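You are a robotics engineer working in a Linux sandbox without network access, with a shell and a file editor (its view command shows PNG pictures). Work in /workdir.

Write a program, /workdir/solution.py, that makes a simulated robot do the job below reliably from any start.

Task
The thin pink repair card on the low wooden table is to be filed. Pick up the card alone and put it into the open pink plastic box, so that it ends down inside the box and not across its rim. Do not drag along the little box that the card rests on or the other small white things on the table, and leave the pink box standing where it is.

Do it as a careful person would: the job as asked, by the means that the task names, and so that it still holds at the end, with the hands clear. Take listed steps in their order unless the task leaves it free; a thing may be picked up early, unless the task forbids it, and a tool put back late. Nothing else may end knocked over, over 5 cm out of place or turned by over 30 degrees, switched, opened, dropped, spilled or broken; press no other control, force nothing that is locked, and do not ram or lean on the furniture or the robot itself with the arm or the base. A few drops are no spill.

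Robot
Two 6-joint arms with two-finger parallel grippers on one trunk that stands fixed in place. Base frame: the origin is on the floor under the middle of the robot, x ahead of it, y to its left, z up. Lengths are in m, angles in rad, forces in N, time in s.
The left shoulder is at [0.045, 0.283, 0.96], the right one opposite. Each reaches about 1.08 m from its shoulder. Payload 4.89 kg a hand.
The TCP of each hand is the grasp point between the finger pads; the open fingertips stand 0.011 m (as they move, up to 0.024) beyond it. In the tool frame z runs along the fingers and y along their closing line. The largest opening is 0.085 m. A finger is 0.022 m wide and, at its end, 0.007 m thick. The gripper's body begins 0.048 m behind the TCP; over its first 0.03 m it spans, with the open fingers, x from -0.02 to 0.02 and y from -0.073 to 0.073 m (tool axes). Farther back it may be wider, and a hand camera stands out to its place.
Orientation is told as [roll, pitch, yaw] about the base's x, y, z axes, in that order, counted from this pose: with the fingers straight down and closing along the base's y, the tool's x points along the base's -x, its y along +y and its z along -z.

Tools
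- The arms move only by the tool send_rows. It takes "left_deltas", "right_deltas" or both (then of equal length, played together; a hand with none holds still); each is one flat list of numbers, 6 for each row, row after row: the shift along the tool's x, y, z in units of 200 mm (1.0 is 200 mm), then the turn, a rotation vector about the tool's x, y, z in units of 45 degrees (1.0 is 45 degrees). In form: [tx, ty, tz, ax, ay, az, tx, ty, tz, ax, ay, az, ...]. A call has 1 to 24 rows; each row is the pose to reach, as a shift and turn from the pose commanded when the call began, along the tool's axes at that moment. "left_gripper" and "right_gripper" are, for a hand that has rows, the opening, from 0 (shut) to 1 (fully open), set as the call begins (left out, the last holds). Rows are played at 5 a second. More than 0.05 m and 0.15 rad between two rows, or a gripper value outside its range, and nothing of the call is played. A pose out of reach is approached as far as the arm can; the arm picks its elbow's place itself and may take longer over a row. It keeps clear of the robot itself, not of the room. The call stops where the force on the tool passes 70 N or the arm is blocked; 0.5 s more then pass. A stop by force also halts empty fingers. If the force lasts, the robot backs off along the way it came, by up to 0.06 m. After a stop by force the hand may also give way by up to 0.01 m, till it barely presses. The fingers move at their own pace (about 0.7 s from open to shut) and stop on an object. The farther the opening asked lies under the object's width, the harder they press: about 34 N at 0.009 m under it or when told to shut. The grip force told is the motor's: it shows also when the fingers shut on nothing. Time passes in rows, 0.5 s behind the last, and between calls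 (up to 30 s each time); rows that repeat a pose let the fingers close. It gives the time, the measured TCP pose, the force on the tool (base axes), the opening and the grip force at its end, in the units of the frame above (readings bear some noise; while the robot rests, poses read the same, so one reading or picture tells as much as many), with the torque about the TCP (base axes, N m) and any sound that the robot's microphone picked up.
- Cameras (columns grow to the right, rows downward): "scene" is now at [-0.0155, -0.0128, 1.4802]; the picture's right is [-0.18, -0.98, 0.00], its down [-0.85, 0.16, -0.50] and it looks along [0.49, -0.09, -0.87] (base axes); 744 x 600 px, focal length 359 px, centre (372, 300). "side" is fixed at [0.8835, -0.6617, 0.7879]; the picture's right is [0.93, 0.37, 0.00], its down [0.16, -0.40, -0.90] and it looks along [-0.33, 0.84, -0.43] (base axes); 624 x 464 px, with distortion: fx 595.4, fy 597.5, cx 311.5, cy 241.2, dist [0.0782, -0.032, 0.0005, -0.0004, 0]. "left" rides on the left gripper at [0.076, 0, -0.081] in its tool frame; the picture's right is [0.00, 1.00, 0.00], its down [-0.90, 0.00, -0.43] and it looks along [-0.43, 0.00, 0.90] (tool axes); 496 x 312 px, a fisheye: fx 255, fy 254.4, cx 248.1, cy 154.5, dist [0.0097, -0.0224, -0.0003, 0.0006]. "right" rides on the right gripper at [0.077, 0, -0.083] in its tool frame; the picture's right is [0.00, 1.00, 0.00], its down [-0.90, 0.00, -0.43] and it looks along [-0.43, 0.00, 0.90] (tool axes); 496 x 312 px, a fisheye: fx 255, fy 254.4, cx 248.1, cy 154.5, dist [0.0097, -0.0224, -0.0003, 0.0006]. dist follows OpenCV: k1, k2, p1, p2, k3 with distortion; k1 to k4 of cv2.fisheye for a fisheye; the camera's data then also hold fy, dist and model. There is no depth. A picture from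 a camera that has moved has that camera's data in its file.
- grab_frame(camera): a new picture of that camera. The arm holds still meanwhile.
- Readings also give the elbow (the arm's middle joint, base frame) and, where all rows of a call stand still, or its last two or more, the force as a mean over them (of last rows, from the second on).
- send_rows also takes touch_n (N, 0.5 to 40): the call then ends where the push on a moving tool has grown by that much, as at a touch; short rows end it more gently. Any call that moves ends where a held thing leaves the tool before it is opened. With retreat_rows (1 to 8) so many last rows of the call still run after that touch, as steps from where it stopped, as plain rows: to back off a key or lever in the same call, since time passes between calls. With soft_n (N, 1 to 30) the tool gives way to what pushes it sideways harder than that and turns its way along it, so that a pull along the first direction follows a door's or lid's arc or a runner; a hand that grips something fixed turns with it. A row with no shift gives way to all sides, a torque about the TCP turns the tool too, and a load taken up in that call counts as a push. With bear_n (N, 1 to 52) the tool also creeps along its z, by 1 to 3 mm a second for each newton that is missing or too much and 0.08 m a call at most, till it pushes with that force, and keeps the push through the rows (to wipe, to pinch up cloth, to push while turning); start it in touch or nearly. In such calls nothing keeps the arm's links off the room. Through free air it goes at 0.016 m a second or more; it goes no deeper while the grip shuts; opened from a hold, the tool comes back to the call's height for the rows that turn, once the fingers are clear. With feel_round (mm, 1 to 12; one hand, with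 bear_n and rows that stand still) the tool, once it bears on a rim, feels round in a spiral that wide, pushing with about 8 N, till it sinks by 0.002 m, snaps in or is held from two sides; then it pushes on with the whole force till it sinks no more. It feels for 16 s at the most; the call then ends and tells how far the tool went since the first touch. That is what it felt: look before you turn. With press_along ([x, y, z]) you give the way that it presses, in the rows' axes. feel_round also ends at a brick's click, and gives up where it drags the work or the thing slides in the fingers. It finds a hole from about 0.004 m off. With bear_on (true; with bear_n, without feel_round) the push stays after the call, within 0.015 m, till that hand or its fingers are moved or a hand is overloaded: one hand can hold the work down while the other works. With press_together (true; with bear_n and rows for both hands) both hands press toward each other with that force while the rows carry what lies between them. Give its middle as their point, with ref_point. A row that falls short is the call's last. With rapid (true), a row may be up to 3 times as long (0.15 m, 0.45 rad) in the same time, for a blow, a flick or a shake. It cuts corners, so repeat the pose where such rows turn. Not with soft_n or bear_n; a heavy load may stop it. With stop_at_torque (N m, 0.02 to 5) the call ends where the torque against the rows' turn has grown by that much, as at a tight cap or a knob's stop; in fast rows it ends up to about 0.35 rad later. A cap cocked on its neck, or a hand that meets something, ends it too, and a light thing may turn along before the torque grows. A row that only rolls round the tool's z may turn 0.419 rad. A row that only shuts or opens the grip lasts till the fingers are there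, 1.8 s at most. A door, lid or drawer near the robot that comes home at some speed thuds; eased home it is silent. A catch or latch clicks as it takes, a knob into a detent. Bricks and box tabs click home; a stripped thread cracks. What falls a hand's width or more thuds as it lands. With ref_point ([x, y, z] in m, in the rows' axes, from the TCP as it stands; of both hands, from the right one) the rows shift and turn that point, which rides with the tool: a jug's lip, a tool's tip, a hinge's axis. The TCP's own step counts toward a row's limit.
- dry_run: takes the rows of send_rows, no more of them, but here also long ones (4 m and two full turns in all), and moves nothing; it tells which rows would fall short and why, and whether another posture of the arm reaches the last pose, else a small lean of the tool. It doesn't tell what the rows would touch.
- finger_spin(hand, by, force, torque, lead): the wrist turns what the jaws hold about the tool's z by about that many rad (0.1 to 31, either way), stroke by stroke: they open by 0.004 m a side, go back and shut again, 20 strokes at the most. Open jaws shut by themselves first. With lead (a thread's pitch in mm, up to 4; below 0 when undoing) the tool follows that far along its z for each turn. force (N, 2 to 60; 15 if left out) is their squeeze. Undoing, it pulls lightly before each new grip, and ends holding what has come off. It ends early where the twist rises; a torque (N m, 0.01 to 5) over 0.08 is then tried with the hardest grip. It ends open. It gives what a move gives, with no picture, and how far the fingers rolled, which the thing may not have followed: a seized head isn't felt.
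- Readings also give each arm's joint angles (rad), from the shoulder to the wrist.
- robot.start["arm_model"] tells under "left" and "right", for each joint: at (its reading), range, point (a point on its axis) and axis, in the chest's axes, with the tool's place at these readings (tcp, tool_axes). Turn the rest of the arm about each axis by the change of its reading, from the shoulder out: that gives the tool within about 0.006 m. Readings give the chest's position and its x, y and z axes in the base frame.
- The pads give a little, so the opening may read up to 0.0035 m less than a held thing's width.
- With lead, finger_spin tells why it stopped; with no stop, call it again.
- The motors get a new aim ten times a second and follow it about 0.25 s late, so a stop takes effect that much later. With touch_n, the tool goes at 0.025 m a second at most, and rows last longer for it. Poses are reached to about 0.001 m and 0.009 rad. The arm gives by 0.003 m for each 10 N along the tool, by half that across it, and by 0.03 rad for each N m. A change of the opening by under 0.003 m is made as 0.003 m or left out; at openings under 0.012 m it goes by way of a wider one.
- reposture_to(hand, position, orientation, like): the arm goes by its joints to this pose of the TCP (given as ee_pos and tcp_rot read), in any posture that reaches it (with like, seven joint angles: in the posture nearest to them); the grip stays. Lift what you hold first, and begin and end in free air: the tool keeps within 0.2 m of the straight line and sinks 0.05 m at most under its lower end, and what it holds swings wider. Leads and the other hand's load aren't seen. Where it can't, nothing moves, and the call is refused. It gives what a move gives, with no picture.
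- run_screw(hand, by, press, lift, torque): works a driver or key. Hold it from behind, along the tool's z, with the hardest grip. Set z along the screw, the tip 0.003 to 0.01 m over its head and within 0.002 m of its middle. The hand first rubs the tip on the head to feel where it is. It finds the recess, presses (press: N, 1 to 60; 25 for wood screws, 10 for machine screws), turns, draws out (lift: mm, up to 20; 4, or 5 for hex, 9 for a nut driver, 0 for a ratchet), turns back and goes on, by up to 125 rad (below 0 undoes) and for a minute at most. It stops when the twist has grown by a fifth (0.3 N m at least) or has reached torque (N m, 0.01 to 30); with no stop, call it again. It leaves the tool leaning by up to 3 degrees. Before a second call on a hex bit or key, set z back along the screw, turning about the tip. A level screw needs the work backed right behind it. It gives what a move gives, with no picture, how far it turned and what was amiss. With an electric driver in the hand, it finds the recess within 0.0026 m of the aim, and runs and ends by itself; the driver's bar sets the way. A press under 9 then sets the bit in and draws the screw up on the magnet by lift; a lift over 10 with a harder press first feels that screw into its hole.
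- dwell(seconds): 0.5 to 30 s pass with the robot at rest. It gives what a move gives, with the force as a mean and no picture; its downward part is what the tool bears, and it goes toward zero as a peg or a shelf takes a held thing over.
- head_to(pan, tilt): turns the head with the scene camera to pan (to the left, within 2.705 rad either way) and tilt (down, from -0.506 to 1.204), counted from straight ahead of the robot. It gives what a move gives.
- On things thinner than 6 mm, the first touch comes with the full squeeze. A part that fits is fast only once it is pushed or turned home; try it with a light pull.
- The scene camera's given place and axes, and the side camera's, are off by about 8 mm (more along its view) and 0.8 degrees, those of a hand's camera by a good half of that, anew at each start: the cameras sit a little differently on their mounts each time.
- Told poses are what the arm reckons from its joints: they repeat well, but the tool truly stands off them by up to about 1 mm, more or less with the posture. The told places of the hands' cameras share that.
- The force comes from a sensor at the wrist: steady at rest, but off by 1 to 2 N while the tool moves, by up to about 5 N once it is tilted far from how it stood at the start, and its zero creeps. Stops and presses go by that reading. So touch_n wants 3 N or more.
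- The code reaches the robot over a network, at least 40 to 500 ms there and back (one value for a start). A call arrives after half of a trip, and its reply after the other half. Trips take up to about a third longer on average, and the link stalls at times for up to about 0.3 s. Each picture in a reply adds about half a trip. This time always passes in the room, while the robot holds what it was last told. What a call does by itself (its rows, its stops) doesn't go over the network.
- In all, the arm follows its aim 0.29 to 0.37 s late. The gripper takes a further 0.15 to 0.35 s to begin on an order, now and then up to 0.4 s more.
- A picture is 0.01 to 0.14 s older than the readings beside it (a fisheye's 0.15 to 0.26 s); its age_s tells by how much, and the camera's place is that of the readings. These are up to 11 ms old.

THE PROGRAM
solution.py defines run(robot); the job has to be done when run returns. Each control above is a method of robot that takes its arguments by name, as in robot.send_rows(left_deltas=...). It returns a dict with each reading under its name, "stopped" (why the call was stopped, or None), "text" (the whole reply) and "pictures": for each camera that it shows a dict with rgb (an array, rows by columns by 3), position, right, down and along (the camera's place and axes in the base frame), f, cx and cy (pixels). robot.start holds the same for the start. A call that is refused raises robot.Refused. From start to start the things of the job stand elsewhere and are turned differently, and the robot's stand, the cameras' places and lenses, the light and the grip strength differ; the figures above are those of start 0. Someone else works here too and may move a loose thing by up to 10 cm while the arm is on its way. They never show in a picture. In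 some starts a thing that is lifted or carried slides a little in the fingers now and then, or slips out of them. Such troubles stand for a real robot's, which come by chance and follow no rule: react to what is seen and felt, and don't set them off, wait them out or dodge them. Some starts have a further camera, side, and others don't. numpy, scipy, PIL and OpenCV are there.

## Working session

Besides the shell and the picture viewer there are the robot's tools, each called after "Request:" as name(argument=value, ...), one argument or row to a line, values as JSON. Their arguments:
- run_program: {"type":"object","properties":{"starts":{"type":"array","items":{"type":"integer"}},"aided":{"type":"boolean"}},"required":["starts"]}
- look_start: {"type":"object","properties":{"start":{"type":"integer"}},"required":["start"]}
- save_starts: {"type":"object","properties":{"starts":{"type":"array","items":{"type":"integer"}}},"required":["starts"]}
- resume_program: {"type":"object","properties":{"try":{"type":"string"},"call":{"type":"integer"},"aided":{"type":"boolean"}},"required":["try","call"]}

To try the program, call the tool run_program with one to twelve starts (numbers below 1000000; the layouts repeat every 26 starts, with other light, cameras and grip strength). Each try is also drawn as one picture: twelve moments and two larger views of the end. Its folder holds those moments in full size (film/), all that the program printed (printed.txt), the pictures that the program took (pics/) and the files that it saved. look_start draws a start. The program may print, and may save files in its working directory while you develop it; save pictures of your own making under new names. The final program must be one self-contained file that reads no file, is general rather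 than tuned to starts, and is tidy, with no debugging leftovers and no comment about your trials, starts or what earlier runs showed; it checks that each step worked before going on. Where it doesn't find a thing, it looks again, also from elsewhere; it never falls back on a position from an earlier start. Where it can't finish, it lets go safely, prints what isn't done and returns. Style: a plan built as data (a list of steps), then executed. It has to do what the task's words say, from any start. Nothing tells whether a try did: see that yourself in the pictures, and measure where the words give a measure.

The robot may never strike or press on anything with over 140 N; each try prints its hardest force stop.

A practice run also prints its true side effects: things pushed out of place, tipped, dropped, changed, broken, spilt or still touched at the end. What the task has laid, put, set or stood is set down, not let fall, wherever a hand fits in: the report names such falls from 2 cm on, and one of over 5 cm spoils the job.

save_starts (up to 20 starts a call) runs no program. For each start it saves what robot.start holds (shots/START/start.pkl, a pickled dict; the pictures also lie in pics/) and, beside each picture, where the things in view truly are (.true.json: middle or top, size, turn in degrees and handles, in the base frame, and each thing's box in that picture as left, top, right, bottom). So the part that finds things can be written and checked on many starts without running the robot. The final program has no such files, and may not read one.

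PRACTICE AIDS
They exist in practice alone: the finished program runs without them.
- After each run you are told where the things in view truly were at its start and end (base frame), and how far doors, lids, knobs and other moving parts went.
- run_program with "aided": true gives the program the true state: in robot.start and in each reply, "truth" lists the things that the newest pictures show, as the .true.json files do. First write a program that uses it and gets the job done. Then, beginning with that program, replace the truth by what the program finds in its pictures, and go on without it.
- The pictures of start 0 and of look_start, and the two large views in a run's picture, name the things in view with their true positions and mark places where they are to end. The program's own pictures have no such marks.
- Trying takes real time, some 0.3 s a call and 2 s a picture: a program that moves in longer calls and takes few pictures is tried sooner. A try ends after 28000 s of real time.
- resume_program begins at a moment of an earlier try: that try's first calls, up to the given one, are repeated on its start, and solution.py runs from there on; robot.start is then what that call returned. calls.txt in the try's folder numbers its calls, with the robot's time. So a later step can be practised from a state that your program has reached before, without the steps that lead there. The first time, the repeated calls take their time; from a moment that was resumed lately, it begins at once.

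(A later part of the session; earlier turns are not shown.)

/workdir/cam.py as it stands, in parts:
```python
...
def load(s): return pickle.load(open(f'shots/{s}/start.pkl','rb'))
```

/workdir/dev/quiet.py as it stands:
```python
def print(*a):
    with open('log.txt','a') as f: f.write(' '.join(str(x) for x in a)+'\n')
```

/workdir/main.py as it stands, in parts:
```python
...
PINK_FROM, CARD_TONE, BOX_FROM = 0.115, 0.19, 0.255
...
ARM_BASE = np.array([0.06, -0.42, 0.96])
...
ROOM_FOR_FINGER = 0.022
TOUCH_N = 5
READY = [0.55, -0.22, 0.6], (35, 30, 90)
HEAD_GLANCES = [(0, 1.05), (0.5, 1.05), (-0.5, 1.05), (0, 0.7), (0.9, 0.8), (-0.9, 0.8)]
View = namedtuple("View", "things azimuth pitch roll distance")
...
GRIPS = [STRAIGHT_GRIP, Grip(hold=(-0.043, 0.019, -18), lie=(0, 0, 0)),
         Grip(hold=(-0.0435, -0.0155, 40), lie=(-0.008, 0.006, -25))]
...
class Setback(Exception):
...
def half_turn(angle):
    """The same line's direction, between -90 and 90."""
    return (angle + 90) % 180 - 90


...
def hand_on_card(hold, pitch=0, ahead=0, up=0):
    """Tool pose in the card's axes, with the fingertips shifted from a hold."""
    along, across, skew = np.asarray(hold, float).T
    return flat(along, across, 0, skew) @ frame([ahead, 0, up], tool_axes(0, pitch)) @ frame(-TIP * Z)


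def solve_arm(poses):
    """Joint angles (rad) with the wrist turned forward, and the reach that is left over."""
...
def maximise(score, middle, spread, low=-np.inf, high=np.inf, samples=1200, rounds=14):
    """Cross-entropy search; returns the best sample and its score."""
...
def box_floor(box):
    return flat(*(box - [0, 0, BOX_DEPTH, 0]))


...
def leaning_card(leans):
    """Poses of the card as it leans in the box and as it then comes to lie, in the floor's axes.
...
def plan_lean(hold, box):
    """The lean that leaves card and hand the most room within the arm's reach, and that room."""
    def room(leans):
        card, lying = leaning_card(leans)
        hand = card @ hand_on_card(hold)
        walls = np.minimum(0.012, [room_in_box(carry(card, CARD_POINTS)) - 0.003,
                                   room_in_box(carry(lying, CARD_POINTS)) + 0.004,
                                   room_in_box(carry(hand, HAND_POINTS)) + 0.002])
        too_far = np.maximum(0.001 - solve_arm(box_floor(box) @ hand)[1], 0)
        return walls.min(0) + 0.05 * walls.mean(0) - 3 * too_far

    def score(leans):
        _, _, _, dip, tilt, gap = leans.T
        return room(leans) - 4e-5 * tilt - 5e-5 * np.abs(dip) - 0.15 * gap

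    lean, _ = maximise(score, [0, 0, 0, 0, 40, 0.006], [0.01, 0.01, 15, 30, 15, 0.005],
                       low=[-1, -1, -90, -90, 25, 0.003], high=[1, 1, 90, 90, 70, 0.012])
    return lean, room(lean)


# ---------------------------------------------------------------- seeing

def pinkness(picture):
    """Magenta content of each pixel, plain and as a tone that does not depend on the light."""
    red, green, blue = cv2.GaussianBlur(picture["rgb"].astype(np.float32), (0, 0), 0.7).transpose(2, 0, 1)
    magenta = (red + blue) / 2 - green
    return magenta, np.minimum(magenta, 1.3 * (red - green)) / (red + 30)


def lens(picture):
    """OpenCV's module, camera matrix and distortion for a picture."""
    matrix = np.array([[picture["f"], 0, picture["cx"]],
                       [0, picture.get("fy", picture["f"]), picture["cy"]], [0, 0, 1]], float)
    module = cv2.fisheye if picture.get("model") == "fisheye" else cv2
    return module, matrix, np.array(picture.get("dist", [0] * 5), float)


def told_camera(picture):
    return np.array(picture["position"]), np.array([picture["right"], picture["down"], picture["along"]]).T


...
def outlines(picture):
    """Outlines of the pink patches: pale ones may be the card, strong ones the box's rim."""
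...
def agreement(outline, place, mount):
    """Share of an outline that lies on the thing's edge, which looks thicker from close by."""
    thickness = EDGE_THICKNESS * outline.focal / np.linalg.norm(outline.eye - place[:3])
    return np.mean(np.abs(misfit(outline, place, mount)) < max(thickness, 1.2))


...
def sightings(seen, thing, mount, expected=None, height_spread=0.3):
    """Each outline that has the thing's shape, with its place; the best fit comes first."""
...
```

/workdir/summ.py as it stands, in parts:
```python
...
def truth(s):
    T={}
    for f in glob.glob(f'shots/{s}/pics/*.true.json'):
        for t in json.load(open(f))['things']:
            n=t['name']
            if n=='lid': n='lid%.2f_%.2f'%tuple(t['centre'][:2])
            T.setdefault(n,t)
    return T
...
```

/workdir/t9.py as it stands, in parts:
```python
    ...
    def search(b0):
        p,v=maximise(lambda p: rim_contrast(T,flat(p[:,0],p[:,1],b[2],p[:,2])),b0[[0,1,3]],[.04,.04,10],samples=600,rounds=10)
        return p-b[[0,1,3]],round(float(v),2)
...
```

Request:
run_program(
  starts=[1047,1048,1049,1050,1051,1052,1053,1054,1055,1056,1057,1058],
)

```text
start 1047: the program ran to its end; ended at 62 s after 33 calls; force stops 0; side effects: none; picture: runs/016_start1047/film.png
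truly, at the start (base frame, m): index card middle [0.612, 0.096, 0.33], turned 45.0 degrees; pink box top [0.913, -0.056, 0.304], turned -137.0 degrees; lid middle [0.612, 0.096, 0.324], turned 15.0 degrees; empty tack box middle [0.612, 0.096, 0.313], turned 15.0 degrees; black cable middle [0.752, -0.075, 0.303]; lid middle [0.615, 0.021, 0.322], turned 145.0 degrees; empty earphone case middle [0.615, 0.021, 0.312], turned 145.0 degrees; power bank middle [0.703, 0.038, 0.311], turned 17.0 degrees
truly, at the end (base frame, m): index card middle [0.913, -0.053, 0.305], turned 41.0 degrees; pink box top [0.913, -0.056, 0.304], turned -137.0 degrees; lid middle [0.612, 0.096, 0.324], turned 15.0 degrees; lid middle [0.615, 0.021, 0.322], turned 145.0 degrees; empty tack box middle [0.612, 0.096, 0.313], turned 15.0 degrees; empty earphone case middle [0.615, 0.021, 0.312], turned 145.0 degrees; black cable middle [0.752, -0.075, 0.303]; power bank middle [0.703, 0.038, 0.311], turned 17.0 degrees
Done: the card lies in the pink box.

start 1048: the program ran to its end; ended at 52 s after 33 calls; force stops 0; side effects: none; picture: runs/016_start1048/film.png
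truly, at the start (base frame, m): index card middle [0.577, 0.061, 0.33], turned 45.0 degrees; pink box top [0.853, -0.067, 0.304], turned 45.0 degrees; empty tack box middle [0.577, 0.061, 0.313], turned 15.0 degrees; lid middle [0.58, -0.014, 0.322], turned 145.0 degrees; empty earphone case middle [0.58, -0.014, 0.312], turned 145.0 degrees; power bank middle [0.668, 0.002, 0.311], turned 17.0 degrees; black cable middle [0.717, -0.111, 0.303]
truly, at the end (base frame, m): index card middle [0.853, -0.064, 0.305], turned 42.0 degrees; pink box top [0.853, -0.067, 0.304], turned 45.0 degrees; lid middle [0.58, -0.014, 0.322], turned 145.0 degrees; empty earphone case middle [0.58, -0.014, 0.312], turned 145.0 degrees; black cable middle [0.717, -0.111, 0.303]; lid middle [0.577, 0.061, 0.324], turned 15.0 degrees; power bank middle [0.668, 0.002, 0.311], turned 17.0 degrees; empty tack box middle [0.577, 0.061, 0.313], turned 15.0 degrees; pink lunch box middle [0.853, -0.067, 0.334], turned 45.0 degrees; low wooden table top [0.721, -0.028, 0.3], turned 45.0 degrees
Done: the card lies in the pink box.

start 1049: the program ran to its end; ended at 78 s after 47 calls; force stops 0; side effects: none; picture: runs/016_start1049/film.png
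truly, at the start (base frame, m): index card middle [0.648, 0.061, 0.33], turned 45.0 degrees; pink box top [0.926, -0.103, 0.304], turned -46.0 degrees; lid middle [0.648, 0.061, 0.324], turned 15.0 degrees; empty tack box middle [0.648, 0.061, 0.313], turned 15.0 degrees; grey running shoe middle [0.339, 0.281, 0.287], turned 130.0 degrees; lid middle [0.651, -0.014, 0.322], turned 145.0 degrees; black plimsoll middle [0.496, 0.388, 0.25], turned -136.0 degrees; empty earphone case middle [0.651, -0.014, 0.312], turned 145.0 degrees; black cable middle [0.788, -0.111, 0.303]
truly, at the end (base frame, m): index card middle [0.925, -0.106, 0.305], turned -42.0 degrees; pink box top [0.926, -0.103, 0.304], turned -46.0 degrees; lid middle [0.651, -0.014, 0.322], turned 145.0 degrees; empty earphone case middle [0.651, -0.014, 0.312], turned 145.0 degrees; lid middle [0.648, 0.061, 0.324], turned 15.0 degrees; empty tack box middle [0.648, 0.061, 0.313], turned 15.0 degrees; black cable middle [0.788, -0.111, 0.303]; power bank middle [0.739, 0.002, 0.311], turned 17.0 degrees; grey running shoe middle [0.339, 0.281, 0.287], turned 130.0 degrees; black plimsoll middle [0.496, 0.388, 0.25], turned -136.0 degrees
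Done: the card lies in the pink box.

start 1050: the program ran to its end; ended at 89 s after 47 calls; force stops 0; side effects: none; picture: runs/016_start1050/film.png
truly, at the start (base frame, m): index card middle [0.612, 0.026, 0.33], turned 45.0 degrees; pink box top [0.886, -0.11, 0.304], turned -47.0 degrees; lid middle [0.615, -0.049, 0.322], turned 145.0 degrees; empty earphone case middle [0.615, -0.049, 0.312], turned 145.0 degrees; black cable middle [0.752, -0.146, 0.303]; power bank middle [0.703, -0.033, 0.311], turned 17.0 degrees; lid middle [0.612, 0.026, 0.324], turned 15.0 degrees; empty tack box middle [0.612, 0.026, 0.313], turned 15.0 degrees; pink lunch box middle [0.886, -0.11, 0.334], turned -47.0 degrees; low wooden table top [0.757, -0.064, 0.3], turned 45.0 degrees; black plimsoll middle [0.461, 0.352, 0.25], turned -136.0 degrees
truly, at the end (base frame, m): index card middle [0.884, -0.113, 0.305], turned -43.0 degrees; pink box top [0.886, -0.11, 0.304], turned -47.0 degrees; lid middle [0.615, -0.049, 0.322], turned 145.0 degrees; empty earphone case middle [0.615, -0.049, 0.312], turned 145.0 degrees; black cable middle [0.752, -0.146, 0.303]; lid middle [0.612, 0.026, 0.324], turned 15.0 degrees; power bank middle [0.703, -0.033, 0.311], turned 17.0 degrees; empty tack box middle [0.612, 0.026, 0.313], turned 15.0 degrees; black plimsoll middle [0.461, 0.352, 0.25], turned -136.0 degrees; pink lunch box middle [0.886, -0.11, 0.334], turned -47.0 degrees
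Done: the card lies in the pink box.

start 1051: the program ran to its end; ended at 64 s after 33 calls; force stops 0; side effects: none; picture: runs/016_start1051/film.png
truly, at the start (base frame, m): index card middle [0.577, 0.132, 0.33], turned 45.0 degrees; pink box top [0.882, -0.027, 0.304], turned -128.0 degrees; empty tack box middle [0.577, 0.132, 0.313], turned 15.0 degrees; black work shoe middle [0.955, 0.317, 0.519], turned -137.0 degrees; lid middle [0.58, 0.057, 0.322], turned 145.0 degrees; power bank middle [0.668, 0.073, 0.311], turned 17.0 degrees; empty earphone case middle [0.58, 0.057, 0.312], turned 145.0 degrees; black plimsoll middle [0.426, 0.458, 0.25], turned -136.0 degrees; navy running shoe middle [0.864, 0.518, 0.368], turned 138.0 degrees
truly, at the end (base frame, m): index card middle [0.883, -0.025, 0.305], turned 50.0 degrees; pink box top [0.882, -0.027, 0.304], turned -128.0 degrees; lid middle [0.577, 0.132, 0.324], turned 15.0 degrees; empty tack box middle [0.577, 0.132, 0.313], turned 15.0 degrees; lid middle [0.58, 0.057, 0.322], turned 145.0 degrees; black work shoe middle [0.955, 0.317, 0.519], turned -137.0 degrees; power bank middle [0.668, 0.073, 0.311], turned 17.0 degrees; black cable middle [0.717, -0.04, 0.303]; empty earphone case middle [0.58, 0.057, 0.312], turned 145.0 degrees; black plimsoll middle [0.426, 0.458, 0.25], turned -136.0 degrees; navy running shoe middle [0.864, 0.518, 0.368], turned 138.0 degrees
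Done: the card lies in the pink box.

start 1052: the program ran to its end; ended at 51 s after 33 calls; force stops 0; side effects: none; picture: runs/016_start1052/film.png
truly, at the start (base frame, m): index card middle [0.577, 0.132, 0.33], turned 45.0 degrees; pink box top [0.852, -0.005, 0.304], turned -132.0 degrees; lid middle [0.577, 0.132, 0.324], turned 15.0 degrees; empty tack box middle [0.577, 0.132, 0.313], turned 15.0 degrees; lid middle [0.58, 0.057, 0.322], turned 145.0 degrees; black cable middle [0.717, -0.04, 0.303]; empty earphone case middle [0.58, 0.057, 0.312], turned 145.0 degrees; pink lunch box middle [0.852, -0.005, 0.334], turned -132.0 degrees; power bank middle [0.668, 0.073, 0.311], turned 17.0 degrees
truly, at the end (base frame, m): index card middle [0.854, -0.003, 0.305], turned 46.0 degrees; pink box top [0.852, -0.005, 0.304], turned -132.0 degrees; lid middle [0.577, 0.132, 0.324], turned 15.0 degrees; empty tack box middle [0.577, 0.132, 0.313], turned 15.0 degrees; black cable middle [0.717, -0.04, 0.303]; lid middle [0.58, 0.057, 0.322], turned 145.0 degrees; empty earphone case middle [0.58, 0.057, 0.312], turned 145.0 degrees; power bank middle [0.668, 0.073, 0.311], turned 17.0 degrees
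Done: the card lies in the pink box.

start 1053: the program ran to its end; ended at 72 s after 47 calls; force stops 0; side effects: none; picture: runs/016_start1053/film.png
truly, at the start (base frame, m): index card middle [0.612, 0.096, 0.33], turned 45.0 degrees; pink box top [0.88, -0.009, 0.304], turned 134.0 degrees; lid middle [0.612, 0.096, 0.324], turned 15.0 degrees; empty tack box middle [0.612, 0.096, 0.313], turned 15.0 degrees; lid middle [0.615, 0.021, 0.322], turned 145.0 degrees; grey running shoe middle [0.304, 0.317, 0.287], turned 130.0 degrees; black plimsoll middle [0.461, 0.423, 0.25], turned -136.0 degrees; black cable middle [0.752, -0.075, 0.303]; empty earphone case middle [0.615, 0.021, 0.312], turned 145.0 degrees
truly, at the end (base frame, m): index card middle [0.877, -0.012, 0.305], turned -42.0 degrees; pink box top [0.88, -0.009, 0.304], turned 134.0 degrees; lid middle [0.615, 0.021, 0.322], turned 145.0 degrees; empty earphone case middle [0.615, 0.021, 0.312], turned 145.0 degrees; lid middle [0.612, 0.096, 0.324], turned 15.0 degrees; black cable middle [0.752, -0.075, 0.303]; empty tack box middle [0.612, 0.097, 0.313], turned 15.0 degrees; power bank middle [0.703, 0.038, 0.311], turned 17.0 degrees; grey running shoe middle [0.304, 0.317, 0.287], turned 130.0 degrees; black plimsoll middle [0.461, 0.423, 0.25], turned -136.0 degrees
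Done: the card lies in the pink box.

start 1054: the program ran to its end; ended at 78 s after 47 calls; force stops 0; side effects: none; picture: runs/016_start1054/film.png
truly, at the start (base frame, m): index card middle [0.577, 0.061, 0.33], turned 45.0 degrees; pink box top [0.831, -0.06, 0.304], turned 135.0 degrees; black work shoe middle [0.955, 0.247, 0.519], turned -137.0 degrees; lid middle [0.577, 0.061, 0.324], turned 15.0 degrees; empty tack box middle [0.577, 0.061, 0.313], turned 15.0 degrees; black cable middle [0.717, -0.111, 0.303]; power bank middle [0.668, 0.002, 0.311], turned 17.0 degrees; lid middle [0.58, -0.014, 0.322], turned 145.0 degrees; black work shoe middle [1.039, 0.163, 0.519], turned -137.0 degrees; navy running shoe middle [0.864, 0.447, 0.368], turned 138.0 degrees; empty earphone case middle [0.58, -0.014, 0.312], turned 145.0 degrees
truly, at the end (base frame, m): index card middle [0.827, -0.064, 0.305], turned -40.0 degrees; pink box top [0.831, -0.06, 0.304], turned 135.0 degrees; black work shoe middle [0.955, 0.247, 0.519], turned -137.0 degrees; lid middle [0.58, -0.014, 0.322], turned 145.0 degrees; empty earphone case middle [0.58, -0.014, 0.312], turned 145.0 degrees; black cable middle [0.717, -0.111, 0.303]; lid middle [0.577, 0.061, 0.324], turned 15.0 degrees; power bank middle [0.668, 0.002, 0.311], turned 17.0 degrees; empty tack box middle [0.577, 0.061, 0.313], turned 15.0 degrees; black work shoe middle [1.039, 0.163, 0.519], turned -137.0 degrees; pink lunch box middle [0.831, -0.06, 0.334], turned 135.0 degrees; navy running shoe middle [0.864, 0.447, 0.368], turned 138.0 degrees
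Done: the card lies in the pink box.

start 1055: the program ran to its end; ended at 76 s after 47 calls; force stops 0; side effects: none; picture: runs/016_start1055/film.png
truly, at the start (base frame, m): index card middle [0.648, 0.061, 0.33], turned 45.0 degrees; pink box top [0.907, -0.065, 0.304], turned 141.0 degrees; lid middle [0.648, 0.061, 0.324], turned 15.0 degrees; empty tack box middle [0.648, 0.061, 0.313], turned 15.0 degrees; lid middle [0.651, -0.014, 0.322], turned 145.0 degrees; empty earphone case middle [0.651, -0.014, 0.312], turned 145.0 degrees; black cable middle [0.788, -0.111, 0.303]; power bank middle [0.739, 0.002, 0.311], turned 17.0 degrees
truly, at the end (base frame, m): index card middle [0.906, -0.067, 0.305], turned -34.0 degrees; pink box top [0.907, -0.065, 0.304], turned 141.0 degrees; lid middle [0.651, -0.014, 0.322], turned 145.0 degrees; empty earphone case middle [0.651, -0.014, 0.312], turned 145.0 degrees; lid middle [0.648, 0.061, 0.324], turned 15.0 degrees; empty tack box middle [0.648, 0.061, 0.313], turned 15.0 degrees; black cable middle [0.788, -0.111, 0.303]; power bank middle [0.739, 0.002, 0.311], turned 17.0 degrees
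Done: the card lies in the pink box.

start 1056: the program ran to its end; ended at 62 s after 33 calls; force stops 0; side effects: none; picture: runs/016_start1056/film.png
truly, at the start (base frame, m): index card middle [0.612, 0.096, 0.33], turned 45.0 degrees; pink box top [0.907, -0.052, 0.304], turned 47.0 degrees; black cable middle [0.752, -0.075, 0.303]; empty tack box middle [0.612, 0.096, 0.313], turned 15.0 degrees; lid middle [0.615, 0.021, 0.322], turned 145.0 degrees; grey running shoe middle [0.304, 0.317, 0.287], turned 130.0 degrees; black plimsoll middle [0.461, 0.423, 0.25], turned -136.0 degrees; empty earphone case middle [0.615, 0.021, 0.312], turned 145.0 degrees
truly, at the end (base frame, m): index card middle [0.909, -0.049, 0.305], turned 46.0 degrees; pink box top [0.907, -0.052, 0.304], turned 47.0 degrees; lid middle [0.615, 0.021, 0.322], turned 145.0 degrees; empty earphone case middle [0.615, 0.021, 0.312], turned 145.0 degrees; lid middle [0.612, 0.096, 0.324], turned 15.0 degrees; black cable middle [0.752, -0.075, 0.303]; empty tack box middle [0.612, 0.096, 0.313], turned 15.0 degrees; power bank middle [0.703, 0.038, 0.311], turned 17.0 degrees; grey running shoe middle [0.304, 0.317, 0.287], turned 130.0 degrees; black plimsoll middle [0.461, 0.423, 0.25], turned -136.0 degrees
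Done: the card lies in the pink box.

start 1057: the program ran to its end; ended at 77 s after 47 calls; force stops 0; side effects: none; picture: runs/016_start1057/film.png
truly, at the start (base frame, m): index card middle [0.648, 0.061, 0.33], turned 45.0 degrees; pink box top [0.902, -0.06, 0.304], turned 135.0 degrees; lid middle [0.648, 0.061, 0.324], turned 15.0 degrees; empty tack box middle [0.648, 0.061, 0.313], turned 15.0 degrees; black cable middle [0.788, -0.111, 0.303]; lid middle [0.651, -0.014, 0.322], turned 145.0 degrees; empty earphone case middle [0.651, -0.014, 0.312], turned 145.0 degrees; pink lunch box middle [0.902, -0.06, 0.334], turned 135.0 degrees; power bank middle [0.739, 0.002, 0.311], turned 17.0 degrees; black work shoe middle [1.026, 0.247, 0.519], turned -137.0 degrees; black plimsoll middle [0.496, 0.388, 0.25], turned -136.0 degrees; low wooden table top [0.792, -0.028, 0.3], turned 45.0 degrees; grey running shoe middle [0.339, 0.281, 0.287], turned 130.0 degrees; navy running shoe middle [0.935, 0.447, 0.368], turned 138.0 degrees
truly, at the end (base frame, m): index card middle [0.898, -0.065, 0.305], turned -43.0 degrees; pink box top [0.902, -0.06, 0.304], turned 135.0 degrees; lid middle [0.648, 0.061, 0.324], turned 15.0 degrees; empty tack box middle [0.648, 0.061, 0.313], turned 15.0 degrees; lid middle [0.651, -0.014, 0.322], turned 145.0 degrees; empty earphone case middle [0.651, -0.014, 0.312], turned 145.0 degrees; power bank middle [0.739, 0.002, 0.311], turned 17.0 degrees; black work shoe middle [1.026, 0.247, 0.519], turned -137.0 degrees; black cable middle [0.788, -0.111, 0.303]; black plimsoll middle [0.496, 0.388, 0.25], turned -136.0 degrees; grey running shoe middle [0.339, 0.281, 0.287], turned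 130.0 degrees; low wooden table top [0.792, -0.028, 0.3], turned 45.0 degrees; navy running shoe middle [0.935, 0.447, 0.368], turned 138.0 degrees
Done: the card lies in the pink box.

start 1058: the program ran to its end; ended at 73 s after 47 calls; force stops 0; side effects: none; picture: runs/016_start1058/film.png
truly, at the start (base frame, m): index card middle [0.577, 0.132, 0.33], turned 45.0 degrees; pink box top [0.831, 0.011, 0.304], turned 135.0 degrees; lid middle [0.577, 0.132, 0.324], turned 15.0 degrees; empty tack box middle [0.577, 0.132, 0.313], turned 15.0 degrees; black cable middle [0.717, -0.04, 0.303]; lid middle [0.58, 0.057, 0.322], turned 145.0 degrees; black plimsoll middle [0.426, 0.458, 0.25], turned -136.0 degrees; empty earphone case middle [0.58, 0.057, 0.312], turned 145.0 degrees; grey running shoe middle [0.269, 0.352, 0.287], turned 130.0 degrees; pink lunch box middle [0.831, 0.011, 0.334], turned 135.0 degrees; power bank middle [0.668, 0.073, 0.311], turned 17.0 degrees
truly, at the end (base frame, m): index card middle [0.829, 0.008, 0.305], turned -42.0 degrees; pink box top [0.831, 0.011, 0.304], turned 135.0 degrees; lid middle [0.577, 0.132, 0.324], turned 15.0 degrees; empty tack box middle [0.577, 0.132, 0.313], turned 15.0 degrees; black cable middle [0.717, -0.04, 0.303]; lid middle [0.58, 0.057, 0.322], turned 145.0 degrees; empty earphone case middle [0.58, 0.057, 0.312], turned 145.0 degrees; black plimsoll middle [0.426, 0.458, 0.25], turned -136.0 degrees; grey running shoe middle [0.269, 0.352, 0.287], turned 130.0 degrees; power bank middle [0.668, 0.073, 0.311], turned 17.0 degrees
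Done: the card lies in the pink box.
```

```bash
cd /workdir && python - <<'E'
import re,glob,numpy as np
for f in sorted(glob.glob('runs/01[345]*/log.txt')):
    v=[np.array(re.search(r'true \[([^\]]*)\]',l).group(1).split(),float) for l in open(f) if 'card centre in tool' in l]
    if len(v)==2: print(f[5:16],((v[1]-v[0])*1e3).round(1),end=' | ')
E
echo; grep -h "locate ('card'" runs/015*/log.txt | sed 's/.*float64(//' | cut -c1-6 | tr '\n' ' '; grep -h "stopped" runs/01[345]*/log.txt | sort | uniq -c
```

```text
013_start0/ [ 0.2  0.4 -0.9] | 013_start1/ [-0.3 -0.2  0.2] | 013_start18 [ 0.6 -0.1  0.1] | 013_start4/ [-0.4 -0.6 -0.3] | 014_start26 [ 0.   0.  -1.2] | 014_start29 [-0.1 -0.8 -0.9] | 014_start30 [0.  1.  0.1] | 014_start31 [-1.2 -0.3  0.5] | 014_start32 [ 0.8  0.1 -0.2] | 014_start33 [0.6 0.1 0.1] | 014_start35 [-0.6 -0.3 -0.1] | 014_start36 [1.1 0.4 1.1] | 014_start37 [ 0.  -0.9  0.6] | 015_start27 [ 0.8 -0.1 -1.2] | 015_start28 [ 0.5  0.  -0.3] | 015_start34 [-0.1 -0.4  0.2] | 015_start38 [ 0.2 -0.3  0. ] | 015_start39 [ 0.9 -0.3 -0.3] | 015_start40 [-0.2  0.5 -0.3] | 015_start41 [-0.4  0.6 -0.3] | 015_start42 [0.4 0.2 0.8] | 015_start43 [-0.6 -0.6 -1.2] | 015_start44 [ 0.  -0.8 -0.5] | 015_start45 [ 0.3 -0.8  0.7] | 015_start46 [-1.   0.3  1. ] | 
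0.0003 0.0023 0.0003 0.0016 0.0005 0.0004 0.0007 0.0019 0.0008 0.0023 3.3465 0.0011 0.0008 0.0004 0.0022 0.0004 0.0037 0.0007 0.0023 0.0001 0.0028 
```

Request:
save_starts(
  starts=[2000,2001,2002,2003,2004,2005,2006,2007,2008,2009,2010,2011,2012,2013,2014,2015,2016,2017,2018,2019],
)

```text
shots/2000: start.pkl, pics/000_scene.true.json, pics/000_right.true.json, pics/000_left.true.json, pics/000_side.true.json
shots/2001: start.pkl, pics/000_scene.true.json, pics/000_right.true.json, pics/000_left.true.json, pics/000_side.true.json
shots/2002: start.pkl, pics/000_scene.true.json, pics/000_right.true.json, pics/000_left.true.json, pics/000_side.true.json
shots/2003: start.pkl, pics/000_scene.true.json, pics/000_right.true.json, pics/000_left.true.json, pics/000_side.true.json
shots/2004: start.pkl, pics/000_scene.true.json, pics/000_right.true.json, pics/000_left.true.json, pics/000_side.true.json
shots/2005: start.pkl, pics/000_scene.true.json, pics/000_right.true.json, pics/000_left.true.json, pics/000_side.true.json
shots/2006: start.pkl, pics/000_scene.true.json, pics/000_right.true.json, pics/000_left.true.json, pics/000_side.true.json
shots/2007: start.pkl, pics/000_scene.true.json, pics/000_right.true.json, pics/000_left.true.json, pics/000_side.true.json
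shots/2008: start.pkl, pics/000_scene.true.json, pics/000_right.true.json, pics/000_left.true.json, pics/000_side.true.json
shots/2009: start.pkl, pics/000_scene.true.json, pics/000_right.true.json, pics/000_left.true.json, pics/000_side.true.json
shots/2010: start.pkl, pics/000_scene.true.json, pics/000_right.true.json, pics/000_left.true.json, pics/000_side.true.json
shots/2011: start.pkl, pics/000_scene.true.json, pics/000_right.true.json, pics/000_left.true.json, pics/000_side.true.json
shots/2012: start.pkl, pics/000_scene.true.json, pics/000_right.true.json, pics/000_left.true.json, pics/000_side.true.json
shots/2013: start.pkl, pics/000_scene.true.json, pics/000_right.true.json, pics/000_left.true.json, pics/000_side.true.json
shots/2014: start.pkl, pics/000_scene.true.json, pics/000_right.true.json, pics/000_left.true.json, pics/000_side.true.json
shots/2015: start.pkl, pics/000_scene.true.json, pics/000_right.true.json, pics/000_left.true.json, pics/000_side.true.json
shots/2016: start.pkl, pics/000_scene.true.json, pics/000_right.true.json, pics/000_left.true.json, pics/000_side.true.json
shots/2017: start.pkl, pics/000_scene.true.json, pics/000_right.true.json, pics/000_left.true.json, pics/000_side.true.json
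shots/2018: start.pkl, pics/000_scene.true.json, pics/000_right.true.json, pics/000_left.true.json, pics/000_side.true.json
shots/2019: start.pkl, pics/000_scene.true.json, pics/000_right.true.json, pics/000_left.true.json, pics/000_side.true.json
```

Request:
save_starts(
  starts=[2020,2021,2022,2023,2024,2025,2026,2027,2028,2029,2030,2031,2032,2033,2034,2035,2036,2037,2038,2039],
)

```text
shots/2020: start.pkl, pics/000_scene.true.json, pics/000_right.true.json, pics/000_left.true.json, pics/000_side.true.json
shots/2021: start.pkl, pics/000_scene.true.json, pics/000_right.true.json, pics/000_left.true.json, pics/000_side.true.json
shots/2022: start.pkl, pics/000_scene.true.json, pics/000_right.true.json, pics/000_left.true.json, pics/000_side.true.json
shots/2023: start.pkl, pics/000_scene.true.json, pics/000_right.true.json, pics/000_left.true.json, pics/000_side.true.json
shots/2024: start.pkl, pics/000_scene.true.json, pics/000_right.true.json, pics/000_left.true.json, pics/000_side.true.json
shots/2025: start.pkl, pics/000_scene.true.json, pics/000_right.true.json, pics/000_left.true.json, pics/000_side.true.json
shots/2026: start.pkl, pics/000_scene.true.json, pics/000_right.true.json, pics/000_left.true.json, pics/000_side.true.json
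shots/2027: start.pkl, pics/000_scene.true.json, pics/000_right.true.json, pics/000_left.true.json, pics/000_side.true.json
shots/2028: start.pkl, pics/000_scene.true.json, pics/000_right.true.json, pics/000_left.true.json, pics/000_side.true.json
shots/2029: start.pkl, pics/000_scene.true.json, pics/000_right.true.json, pics/000_left.true.json, pics/000_side.true.json
shots/2030: start.pkl, pics/000_scene.true.json, pics/000_right.true.json, pics/000_left.true.json, pics/000_side.true.json
shots/2031: start.pkl, pics/000_scene.true.json, pics/000_right.true.json, pics/000_left.true.json, pics/000_side.true.json
shots/2032: start.pkl, pics/000_scene.true.json, pics/000_right.true.json, pics/000_left.true.json, pics/000_side.true.json
shots/2033: start.pkl, pics/000_scene.true.json, pics/000_right.true.json, pics/000_left.true.json, pics/000_side.true.json
shots/2034: start.pkl, pics/000_scene.true.json, pics/000_right.true.json, pics/000_left.true.json, pics/000_side.true.json
shots/2035: start.pkl, pics/000_scene.true.json, pics/000_right.true.json, pics/000_left.true.json, pics/000_side.true.json
shots/2036: start.pkl, pics/000_scene.true.json, pics/000_right.true.json, pics/000_left.true.json, pics/000_side.true.json
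shots/2037: start.pkl, pics/000_scene.true.json, pics/000_right.true.json, pics/000_left.true.json, pics/000_side.true.json
shots/2038: start.pkl, pics/000_scene.true.json, pics/000_right.true.json, pics/000_left.true.json, pics/000_side.true.json
shots/2039: start.pkl, pics/000_scene.true.json, pics/000_right.true.json, pics/000_left.true.json, pics/000_side.true.json
```

Request:
save_starts(
  starts=[2040,2041,2042,2043,2044,2045,2046,2047,2048,2049,2050,2051,2052,2053,2054,2055,2056,2057,2058,2059],
)

```text
shots/2040: start.pkl, pics/000_scene.true.json, pics/000_right.true.json, pics/000_left.true.json, pics/000_side.true.json
shots/2041: start.pkl, pics/000_scene.true.json, pics/000_right.true.json, pics/000_left.true.json, pics/000_side.true.json
shots/2042: start.pkl, pics/000_scene.true.json, pics/000_right.true.json, pics/000_left.true.json, pics/000_side.true.json
shots/2043: start.pkl, pics/000_scene.true.json, pics/000_right.true.json, pics/000_left.true.json, pics/000_side.true.json
shots/2044: start.pkl, pics/000_scene.true.json, pics/000_right.true.json, pics/000_left.true.json, pics/000_side.true.json
shots/2045: start.pkl, pics/000_scene.true.json, pics/000_right.true.json, pics/000_left.true.json, pics/000_side.true.json
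shots/2046: start.pkl, pics/000_scene.true.json, pics/000_right.true.json, pics/000_left.true.json, pics/000_side.true.json
shots/2047: start.pkl, pics/000_scene.true.json, pics/000_right.true.json, pics/000_left.true.json, pics/000_side.true.json
shots/2048: start.pkl, pics/000_scene.true.json, pics/000_right.true.json, pics/000_left.true.json, pics/000_side.true.json
shots/2049: start.pkl, pics/000_scene.true.json, pics/000_right.true.json, pics/000_left.true.json, pics/000_side.true.json
shots/2050: start.pkl, pics/000_scene.true.json, pics/000_right.true.json, pics/000_left.true.json, pics/000_side.true.json
shots/2051: start.pkl, pics/000_scene.true.json, pics/000_right.true.json, pics/000_left.true.json, pics/000_side.true.json
shots/2052: start.pkl, pics/000_scene.true.json, pics/000_right.true.json, pics/000_left.true.json, pics/000_side.true.json
shots/2053: start.pkl, pics/000_scene.true.json, pics/000_right.true.json, pics/000_left.true.json, pics/000_side.true.json
shots/2054: start.pkl, pics/000_scene.true.json, pics/000_right.true.json, pics/000_left.true.json, pics/000_side.true.json
shots/2055: start.pkl, pics/000_scene.true.json, pics/000_right.true.json, pics/000_left.true.json, pics/000_side.true.json
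shots/2056: start.pkl, pics/000_scene.true.json, pics/000_right.true.json, pics/000_left.true.json, pics/000_side.true.json
shots/2057: start.pkl, pics/000_scene.true.json, pics/000_right.true.json, pics/000_left.true.json, pics/000_side.true.json
shots/2058: start.pkl, pics/000_scene.true.json, pics/000_right.true.json, pics/000_left.true.json, pics/000_side.true.json
shots/2059: start.pkl, pics/000_scene.true.json, pics/000_right.true.json, pics/000_left.true.json, pics/000_side.true.json
```

Request:
save_starts(
  starts=[2060,2061,2062,2063,2064,2065,2066,2067,2068,2069,2070,2071,2072,2073,2074,2075,2076,2077,2078,2079],
)

```text
shots/2060: start.pkl, pics/000_scene.true.json, pics/000_right.true.json, pics/000_left.true.json, pics/000_side.true.json
shots/2061: start.pkl, pics/000_scene.true.json, pics/000_right.true.json, pics/000_left.true.json, pics/000_side.true.json
shots/2062: start.pkl, pics/000_scene.true.json, pics/000_right.true.json, pics/000_left.true.json, pics/000_side.true.json
shots/2063: start.pkl, pics/000_scene.true.json, pics/000_right.true.json, pics/000_left.true.json, pics/000_side.true.json
shots/2064: start.pkl, pics/000_scene.true.json, pics/000_right.true.json, pics/000_left.true.json, pics/000_side.true.json
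shots/2065: start.pkl, pics/000_scene.true.json, pics/000_right.true.json, pics/000_left.true.json, pics/000_side.true.json
shots/2066: start.pkl, pics/000_scene.true.json, pics/000_right.true.json, pics/000_left.true.json, pics/000_side.true.json
shots/2067: start.pkl, pics/000_scene.true.json, pics/000_right.true.json, pics/000_left.true.json, pics/000_side.true.json
shots/2068: start.pkl, pics/000_scene.true.json, pics/000_right.true.json, pics/000_left.true.json, pics/000_side.true.json
shots/2069: start.pkl, pics/000_scene.true.json, pics/000_right.true.json, pics/000_left.true.json, pics/000_side.true.json
shots/2070: start.pkl, pics/000_scene.true.json, pics/000_right.true.json, pics/000_left.true.json, pics/000_side.true.json
shots/2071: start.pkl, pics/000_scene.true.json, pics/000_right.true.json, pics/000_left.true.json, pics/000_side.true.json
shots/2072: start.pkl, pics/000_scene.true.json, pics/000_right.true.json, pics/000_left.true.json, pics/000_side.true.json
shots/2073: start.pkl, pics/000_scene.true.json, pics/000_right.true.json, pics/000_left.true.json, pics/000_side.true.json
shots/2074: start.pkl, pics/000_scene.true.json, pics/000_right.true.json, pics/000_left.true.json, pics/000_side.true.json
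shots/2075: start.pkl, pics/000_scene.true.json, pics/000_right.true.json, pics/000_left.true.json, pics/000_side.true.json
shots/2076: start.pkl, pics/000_scene.true.json, pics/000_right.true.json, pics/000_left.true.json, pics/000_side.true.json
shots/2077: start.pkl, pics/000_scene.true.json, pics/000_right.true.json, pics/000_left.true.json, pics/000_side.true.json
shots/2078: start.pkl, pics/000_scene.true.json, pics/000_right.true.json, pics/000_left.true.json, pics/000_side.true.json
shots/2079: start.pkl, pics/000_scene.true.json, pics/000_right.true.json, pics/000_left.true.json, pics/000_side.true.json
```

```bash
cd /workdir && cat summ.py | head -20; cat > t11.py <<'E'
from main import *
import pickle,glob,os
from summ import truth
np.set_printoptions(precision=3,suppress=True,linewidth=200)
R={}
starts=sorted(int(os.path.basename(d)) for d in glob.glob('shots/*'))
for s in starts:
    st=pickle.load(open(f'shots/{s}/start.pkl','rb')); T=truth(s)
    c=np.r_[T['index card']['centre'],45.]; b=np.r_[np.array(T['pink box']['top'])+[0,0,.062],half_turn(T['pink box']['yaw'])]
    for cam,p in st['pictures'].items():
        tone=pinkness(p)[1]; eye,ax=told_camera(p); mod,K,D=lens(p)
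        pink=cv2.morphologyEx((tone>PINK_FROM).astype(np.uint8),cv2.MORPH_OPEN,np.ones((3,3))); _,lab=cv2.connectedComponents(pink)
        for th,pl in(('card',c),('box',b)):
            q=(pl[:3]-eye)@ax
            if q[2]<=0.02: continue
            u,v=mod.projectPoints(q.reshape(1,1,3),np.zeros(3),np.zeros(3),K,D)[0][0,0].round().astype(int)
            if not(15<u<tone.shape[1]-15 and 15<v<tone.shape[0]-15) or lab[v,u]==0: continue
            reg=lab==lab[v,u]; R.setdefault((cam,th),[]).append((np.percentile(tone[reg],80),np.percentile(tone[reg],50),reg.sum(),s))
    p=st['pictures']['scene']; seen=outlines(p)
    B=sightings(seen,'box',np.zeros(6)); C=sightings(seen,'card',np.zeros(6)); res=None
    for rim,box in B:
        if not (0.1 < box[2] < 0.8 and np.linalg.norm(box[:2] - ARM_BASE[:2]) < 1.2): continue
        for e,card in C:
            if abs(card[2] - box[2]) < 0.12 and np.linalg.norm((card - box)[:2]) < 0.6: res=res or (np.linalg.norm((card-c)[:3]),np.linalg.norm((box-b)[:3]),agreement(e,card,np.zeros(6)),agreement(rim,box,np.zeros(6)),abs(card[2]-box[2]))
    if res is None or res[0]>.05 or res[1]>.05 or min(res[2:4])<.85: print(s,res and np.array(res),len(B),len(C),p['f'])
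    if res: R.setdefault(('res',''),[]).append(res)
for k,v in sorted(R.items()):
    v=np.array(v); print(k,len(v),'min',v.min(0),'max',v.max(0), v[np.argsort(v[:,0])[[0,1,-2,-1]]][:,[0,-1]].ravel())
E
python t11.py
```

```text
import pickle,json,glob,sys,numpy as np
def truth(s):
    T={}
    for f in glob.glob(f'shots/{s}/pics/*.true.json'):
        for t in json.load(open(f))['things']:
            n=t['name']
            if n=='lid': n='lid%.2f_%.2f'%tuple(t['centre'][:2])
            T.setdefault(n,t)
    return T
if __name__=='__main__':
  for s in sorted(int(x.split('/')[1]) for x in glob.glob('shots/*')):
    d=pickle.load(open(f'shots/{s}/start.pkl','rb'))
    print('==',s,list(d['pictures']),d['left_ee_pos'],d['left_tcp_rot'],d['right_ee_pos'],d['right_tcp_rot'],d['chest position'],d['head pan, tilt'])
    for n,t in truth(s).items():
        if 'plimsoll' in n: continue
        print('   ',n,t.get('centre',t.get('top')),t.get('size'),t.get('yaw'),t.get('tilt'),t.get('foot_top_z'))
('left', 'box') 49 min [   0.292    0.264 1529.       3.   ] max [   0.319    0.307 4417.    2079.   ] [   0.292 2008.       0.299 2021.       0.318 2069.       0.319 2074.   ]
('left', 'card') 106 min [   0.175    0.163 2097.       0.   ] max [   0.224    0.22  4517.    2079.   ] [   0.175    3.       0.181 2008.       0.222 2028.       0.224   17.   ]
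('res', '') 106 min [0.004 0.004 1.    0.975 0.012] max [0.048 0.041 1.    1.    0.033] [0.004 0.022 0.008 0.024 0.042 0.025 0.048 0.02 ]
('right', 'box') 67 min [   0.299    0.264 2419.       1.   ] max [   0.329    0.322 7151.    2079.   ] [   0.299    3.       0.299 2016.       0.327   24.       0.329 2074.   ]
('right', 'card') 105 min [   0.179    0.159 1383.       0.   ] max [   0.227    0.223 2948.    2079.   ] [   0.179    3.       0.18  2069.       0.222   24.       0.227 2028.   ]
('scene', 'box') 106 min [  0.283   0.276 863.      0.   ] max [   0.33     0.321 1801.    2079.   ] [   0.283 2030.       0.293 2008.       0.324 2018.       0.33  2024.   ]
('scene', 'card') 106 min [  0.175   0.17  390.      0.   ] max [   0.226    0.221  844.    2079.   ] [   0.175 2030.       0.188 2008.       0.226 2024.       0.226 2074.   ]
('side', 'box') 106 min [   0.252    0.23  3472.       0.   ] max [    0.327     0.316 18487.     2079.   ] [   0.252 2044.       0.281   11.       0.327 2070.       0.327 2003.   ]
('side', 'card') 106 min [   0.174    0.17  1009.       0.   ] max [   0.223    0.215 4410.    2079.   ] [   0.174    3.       0.182 2008.       0.222 2041.       0.223 2074.   ]
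```

```bash
cd /workdir && cat > t12.py <<'E'
from main import *
from multiprocessing import Pool
np.set_printoptions(precision=3,suppress=True,linewidth=200)
def f(a):
    b=np.array([a[0],a[1],.366,a[2]])
    o=[plan_lean(g.hold,b) for g in GRIPS]; k=np.argmax([x[1]-.002*any(g.lie) for x,g in zip(o,GRIPS)])
    l=o[k][0]; card,lying=leaning_card(l); hand=box_floor(b)@card@hand_on_card(GRIPS[k].hold)
    return '%d:%5.1f g%2.0f t%2.0f s%3.0f'%(k,o[k][1]*1e3,l[5]*1e3,l[4],solve_arm(hand)[1]*1e3)
xs=[.83,.88,.91,.94,.96]; ys=[-.14,-.08,-.02,.03,.07]
for h in (37,53,-37,-53,0,90):
    with Pool(8) as p: r=p.map(f,[(x,y,h) for x in xs for y in ys])
    print('heading',h,'y=',ys)
    for i,x in enumerate(xs): print(x,' | '.join(r[i*5:i*5+5]))
E
nproc; time OMP_NUM_THREADS=1 OPENBLAS_NUM_THREADS=1 python t12.py
```

```text
2
heading 37 y= [-0.14, -0.08, -0.02, 0.03, 0.07]
0.83 1:  9.1 g 3 t42 s 89 | 0:  9.1 g 3 t40 s 31 | 0:  9.1 g 3 t40 s 20 | 0:  9.1 g 3 t40 s  4 | 0:  9.4 g 9 t37 s  1
0.88 1:  9.1 g 3 t42 s 50 | 1:  9.1 g 3 t42 s 28 | 0:  9.2 g12 t35 s  1 | 1:  9.1 g12 t35 s  1 | 1:  6.5 g12 t41 s  2
0.91 1:  9.1 g 3 t42 s 25 | 1:  9.1 g 3 t42 s  4 | 1:  9.0 g12 t35 s  1 | 0:  3.4 g12 t59 s  2 | 0: -0.5 g12 t63 s  1
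0.94 1:  9.1 g 3 t41 s  1 | 1:  8.8 g12 t34 s  1 | 0:  0.9 g12 t55 s  1 | 0: -6.3 g12 t60 s  1 | 2:-16.3 g 4 t60 s  2
0.96 1:  9.0 g12 t39 s  1 | 1:  3.0 g12 t41 s  1 | 0: -5.9 g12 t59 s  2 | 0:-21.9 g 3 t70 s  1 | 1:-59.5 g 3 t30 s  1
heading 53 y= [-0.14, -0.08, -0.02, 0.03, 0.07]
0.83 1:  9.1 g 3 t42 s 85 | 1:  9.1 g 3 t42 s 70 | 1:  9.1 g 3 t42 s 49 | 1:  9.1 g 3 t42 s 29 | 1:  9.1 g 3 t42 s  9
0.88 1:  9.1 g 3 t42 s 44 | 1:  9.1 g 3 t42 s 29 | 1:  9.1 g 3 t42 s  9 | 1:  9.5 g10 t39 s  1 | 1:  7.5 g12 t42 s  1
0.91 1:  9.1 g 3 t41 s 19 | 1:  9.1 g 3 t41 s  5 | 1:  9.4 g12 t38 s  1 | 1:  5.9 g12 t42 s  1 | 1: -5.2 g12 t51 s  1
0.94 1:  9.0 g 5 t40 s  1 | 1:  9.0 g12 t39 s  1 | 1:  3.6 g12 t43 s  1 | 1: -8.5 g12 t55 s  1 | 1:-19.6 g 9 t68 s  1
0.96 1:  8.8 g12 t39 s  1 | 1:  6.5 g12 t44 s  1 | 1: -5.5 g12 t58 s  1 | 1:-20.3 g10 t63 s  3 | 1:-47.8 g 8 t43 s  2
heading -37 y= [-0.14, -0.08, -0.02, 0.03, 0.07]
0.83 0:  8.6 g 4 t40 s  1 | 0:  7.5 g 3 t42 s  2 | 2:  9.1 g 3 t46 s 54 | 2:  9.1 g 3 t46 s 28 | 2:  9.1 g 3 t46 s  6
0.88 0:  7.3 g 3 t42 s  3 | 2:  9.1 g 3 t47 s 41 | 2:  9.1 g 3 t47 s 16 | 2:  8.7 g 3 t47 s  1 | 2:  7.5 g 4 t50 s  1
0.91 2:  9.1 g 3 t47 s 37 | 2:  9.1 g 3 t46 s 18 | 2:  8.8 g 4 t46 s  1 | 2:  7.2 g 3 t49 s  1 | 2:  6.2 g12 t53 s  1
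0.94 2:  9.1 g 3 t47 s 13 | 2:  8.8 g 4 t46 s  1 | 2:  7.9 g10 t47 s  1 | 2:  5.3 g12 t55 s  1 | 2: -1.7 g12 t70 s  1
0.96 2:  8.9 g 4 t46 s  1 | 2:  8.5 g10 t45 s  1 | 2:  6.2 g12 t51 s  1 | 2: -1.1 g12 t70 s  1 | 2:-14.8 g12 t70 s  1
heading -53 y= [-0.14, -0.08, -0.02, 0.03, 0.07]
0.83 2:  9.1 g 3 t47 s 79 | 2:  9.1 g 3 t47 s 51 | 2:  9.1 g 3 t47 s 19 | 2:  8.9 g 3 t54 s  1 | 2:  8.0 g 3 t63 s  1
0.88 2:  9.1 g 3 t47 s 42 | 2:  9.1 g 3 t46 s 15 | 2:  8.5 g 3 t52 s  1 | 2:  7.0 g 3 t57 s  2 | 2:  5.2 g 3 t62 s  1
0.91 2:  9.1 g 3 t46 s 18 | 2:  8.7 g 3 t48 s  1 | 2:  7.2 g 3 t55 s  1 | 2:  5.2 g 4 t60 s  1 | 2:  2.8 g 5 t66 s  1
0.94 2:  8.8 g 3 t47 s  1 | 2:  7.4 g 3 t53 s  1 | 2:  5.2 g 3 t58 s  1 | 2:  3.1 g12 t64 s  1 | 2: -9.0 g12 t70 s  1
0.96 2:  8.0 g 4 t49 s  1 | 2:  6.3 g 4 t53 s  1 | 2:  4.2 g12 t61 s  1 | 2: -6.1 g12 t70 s  1 | 2:-26.2 g12 t70 s  1
heading 0 y= [-0.14, -0.08, -0.02, 0.03, 0.07]
0.83 0:  9.1 g 3 t40 s 81 | 0:  9.1 g 3 t40 s 58 | 0:  9.1 g 3 t40 s 30 | 0:  9.1 g 3 t40 s  3 | 0:  8.5 g 4 t39 s  1
0.88 0:  9.1 g 3 t40 s 42 | 0:  9.1 g 3 t40 s 19 | 0:  9.1 g 6 t38 s  1 | 0:  8.7 g12 t37 s  1 | 0:  7.6 g12 t40 s  1
0.91 0:  9.1 g 3 t40 s 17 | 0:  9.2 g 5 t39 s  1 | 0:  8.7 g12 t37 s  1 | 0:  7.3 g12 t41 s  1 | 0:  6.8 g12 t65 s  4
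0.94 0:  9.3 g 8 t38 s  1 | 0:  8.7 g12 t37 s  1 | 0:  7.0 g12 t43 s  1 | 0:  6.4 g12 t69 s  1 | 0: -8.9 g11 t70 s  1
0.96 0:  8.8 g12 t37 s  1 | 0:  7.3 g12 t41 s  1 | 0:  6.8 g12 t65 s  2 | 0: -7.6 g12 t70 s  1 | 2:-28.3 g 4 t70 s  1
heading 90 y= [-0.14, -0.08, -0.02, 0.03, 0.07]
0.83 1:  8.7 g 4 t53 s  1 | 1:  8.3 g 4 t49 s  1 | 1:  7.9 g 3 t46 s  1 | 1:  7.5 g 4 t45 s  1 | 1:  6.9 g 4 t46 s  1
0.88 1:  6.6 g 4 t53 s  1 | 1:  6.3 g 4 t54 s  1 | 1:  5.9 g 5 t51 s  1 | 1:  4.7 g 3 t55 s  1 | 1:  4.6 g12 t55 s  1
0.91 1:  5.2 g 3 t55 s  2 | 1:  4.8 g 4 t56 s  1 | 1:  3.7 g 3 t58 s  1 | 1:  3.3 g12 t60 s  1 | 1: -0.2 g12 t70 s  1
0.94 1:  3.5 g 4 t60 s  1 | 1:  3.1 g 6 t61 s  1 | 1:  2.1 g12 t64 s  1 | 1: -5.6 g12 t70 s  1 | 1:-17.5 g12 t70 s  1
0.96 1:  2.1 g 4 t64 s  1 | 1:  2.0 g12 t64 s  1 | 1: -4.6 g12 t70 s  1 | 1:-18.1 g12 t70 s  1 | 1:-41.2 g 3 t67 s  1
real	0m35.664s
user	0m54.595s
sys	0m13.485s
```

```bash
cd /workdir && python - <<'E'
s=open('main.py').read()
old=s[s.index("    lean, _ = maximise(score, [0, 0, 0, 0, 40"):s.index("# ---------------------------------------------------------------- seeing")]
s=s.replace(old,'''    for widest_gap in GAP_LIMITS:
        lean, _ = maximise(score, [0, 0, 0, 0, 40, widest_gap / 2], [0.01, 0.01, 15, 30, 15, 0.005],
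                           low=[-1, -1, -90, -90, 25, 0.003], high=[1, 1, 90, 90, 70, widest_gap])
        if room(lean) > 0.001:
            break
    return lean, room(lean) - (widest_gap - GAP_LIMITS[0]) / 2


''')
s=s.replace("TOUCH_N = 5\n","TOUCH_N = 5\nGAP_LIMITS = 0.012, 0.02, 0.03\n")
open('main2.py','w').write(s)
E
sed -e 's/from main /from main2 /' -e 's/for h in (37,53,-37,-53,0,90)/for h in (37,53,-37)/' -e 's/xs=\[.83,.88,/xs=[/' t12.py > t13.py;  OMP_NUM_THREADS=1 OPENBLAS_NUM_THREADS=1 python t13.py
```

```text
heading 37 y= [-0.14, -0.08, -0.02, 0.03, 0.07]
0.91 1:  9.1 g 3 t42 s 25 | 1:  9.1 g 3 t42 s  4 | 1:  9.0 g12 t35 s  1 | 0:  3.4 g12 t59 s  2 | 0: -1.7 g20 t59 s  1
0.94 1:  9.1 g 3 t41 s  1 | 1:  8.8 g12 t34 s  1 | 1: -0.9 g20 t38 s  2 | 0: -8.1 g30 t55 s  1 | 1:-25.3 g23 t68 s  1
0.96 1:  9.0 g12 t39 s  1 | 1:  3.0 g12 t41 s  1 | 1: -9.3 g30 t41 s  2 | 1:-25.6 g29 t49 s  3 | 0:-47.6 g29 t37 s  1
heading 53 y= [-0.14, -0.08, -0.02, 0.03, 0.07]
0.91 1:  9.1 g 3 t41 s 19 | 1:  9.1 g 3 t41 s  5 | 1:  9.4 g12 t38 s  1 | 1:  5.9 g12 t42 s  1 | 1: -2.3 g30 t39 s  1
0.94 1:  9.0 g 5 t40 s  1 | 1:  9.0 g12 t39 s  1 | 1:  3.6 g12 t43 s  1 | 1: -5.8 g30 t45 s  1 | 1:-16.8 g29 t62 s  2
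0.96 1:  8.8 g12 t39 s  1 | 1:  6.5 g12 t44 s  1 | 1: -2.8 g30 t45 s  1 | 1:-17.4 g28 t56 s  2 | 1:-40.5 g29 t39 s  1
heading -37 y= [-0.14, -0.08, -0.02, 0.03, 0.07]
0.91 2:  9.1 g 3 t47 s 37 | 2:  9.1 g 3 t46 s 18 | 2:  8.8 g 4 t46 s  1 | 2:  7.2 g 3 t49 s  1 | 2:  6.2 g12 t53 s  1
0.94 2:  9.1 g 3 t47 s 13 | 2:  8.8 g 4 t46 s  1 | 2:  7.9 g10 t47 s  1 | 2:  5.3 g12 t55 s  1 | 2: -2.0 g20 t67 s  1
0.96 2:  8.9 g 4 t46 s  1 | 2:  8.5 g10 t45 s  1 | 2:  6.2 g12 t51 s  1 | 2: -1.5 g20 t65 s  1 | 2:-12.6 g30 t70 s  1
```

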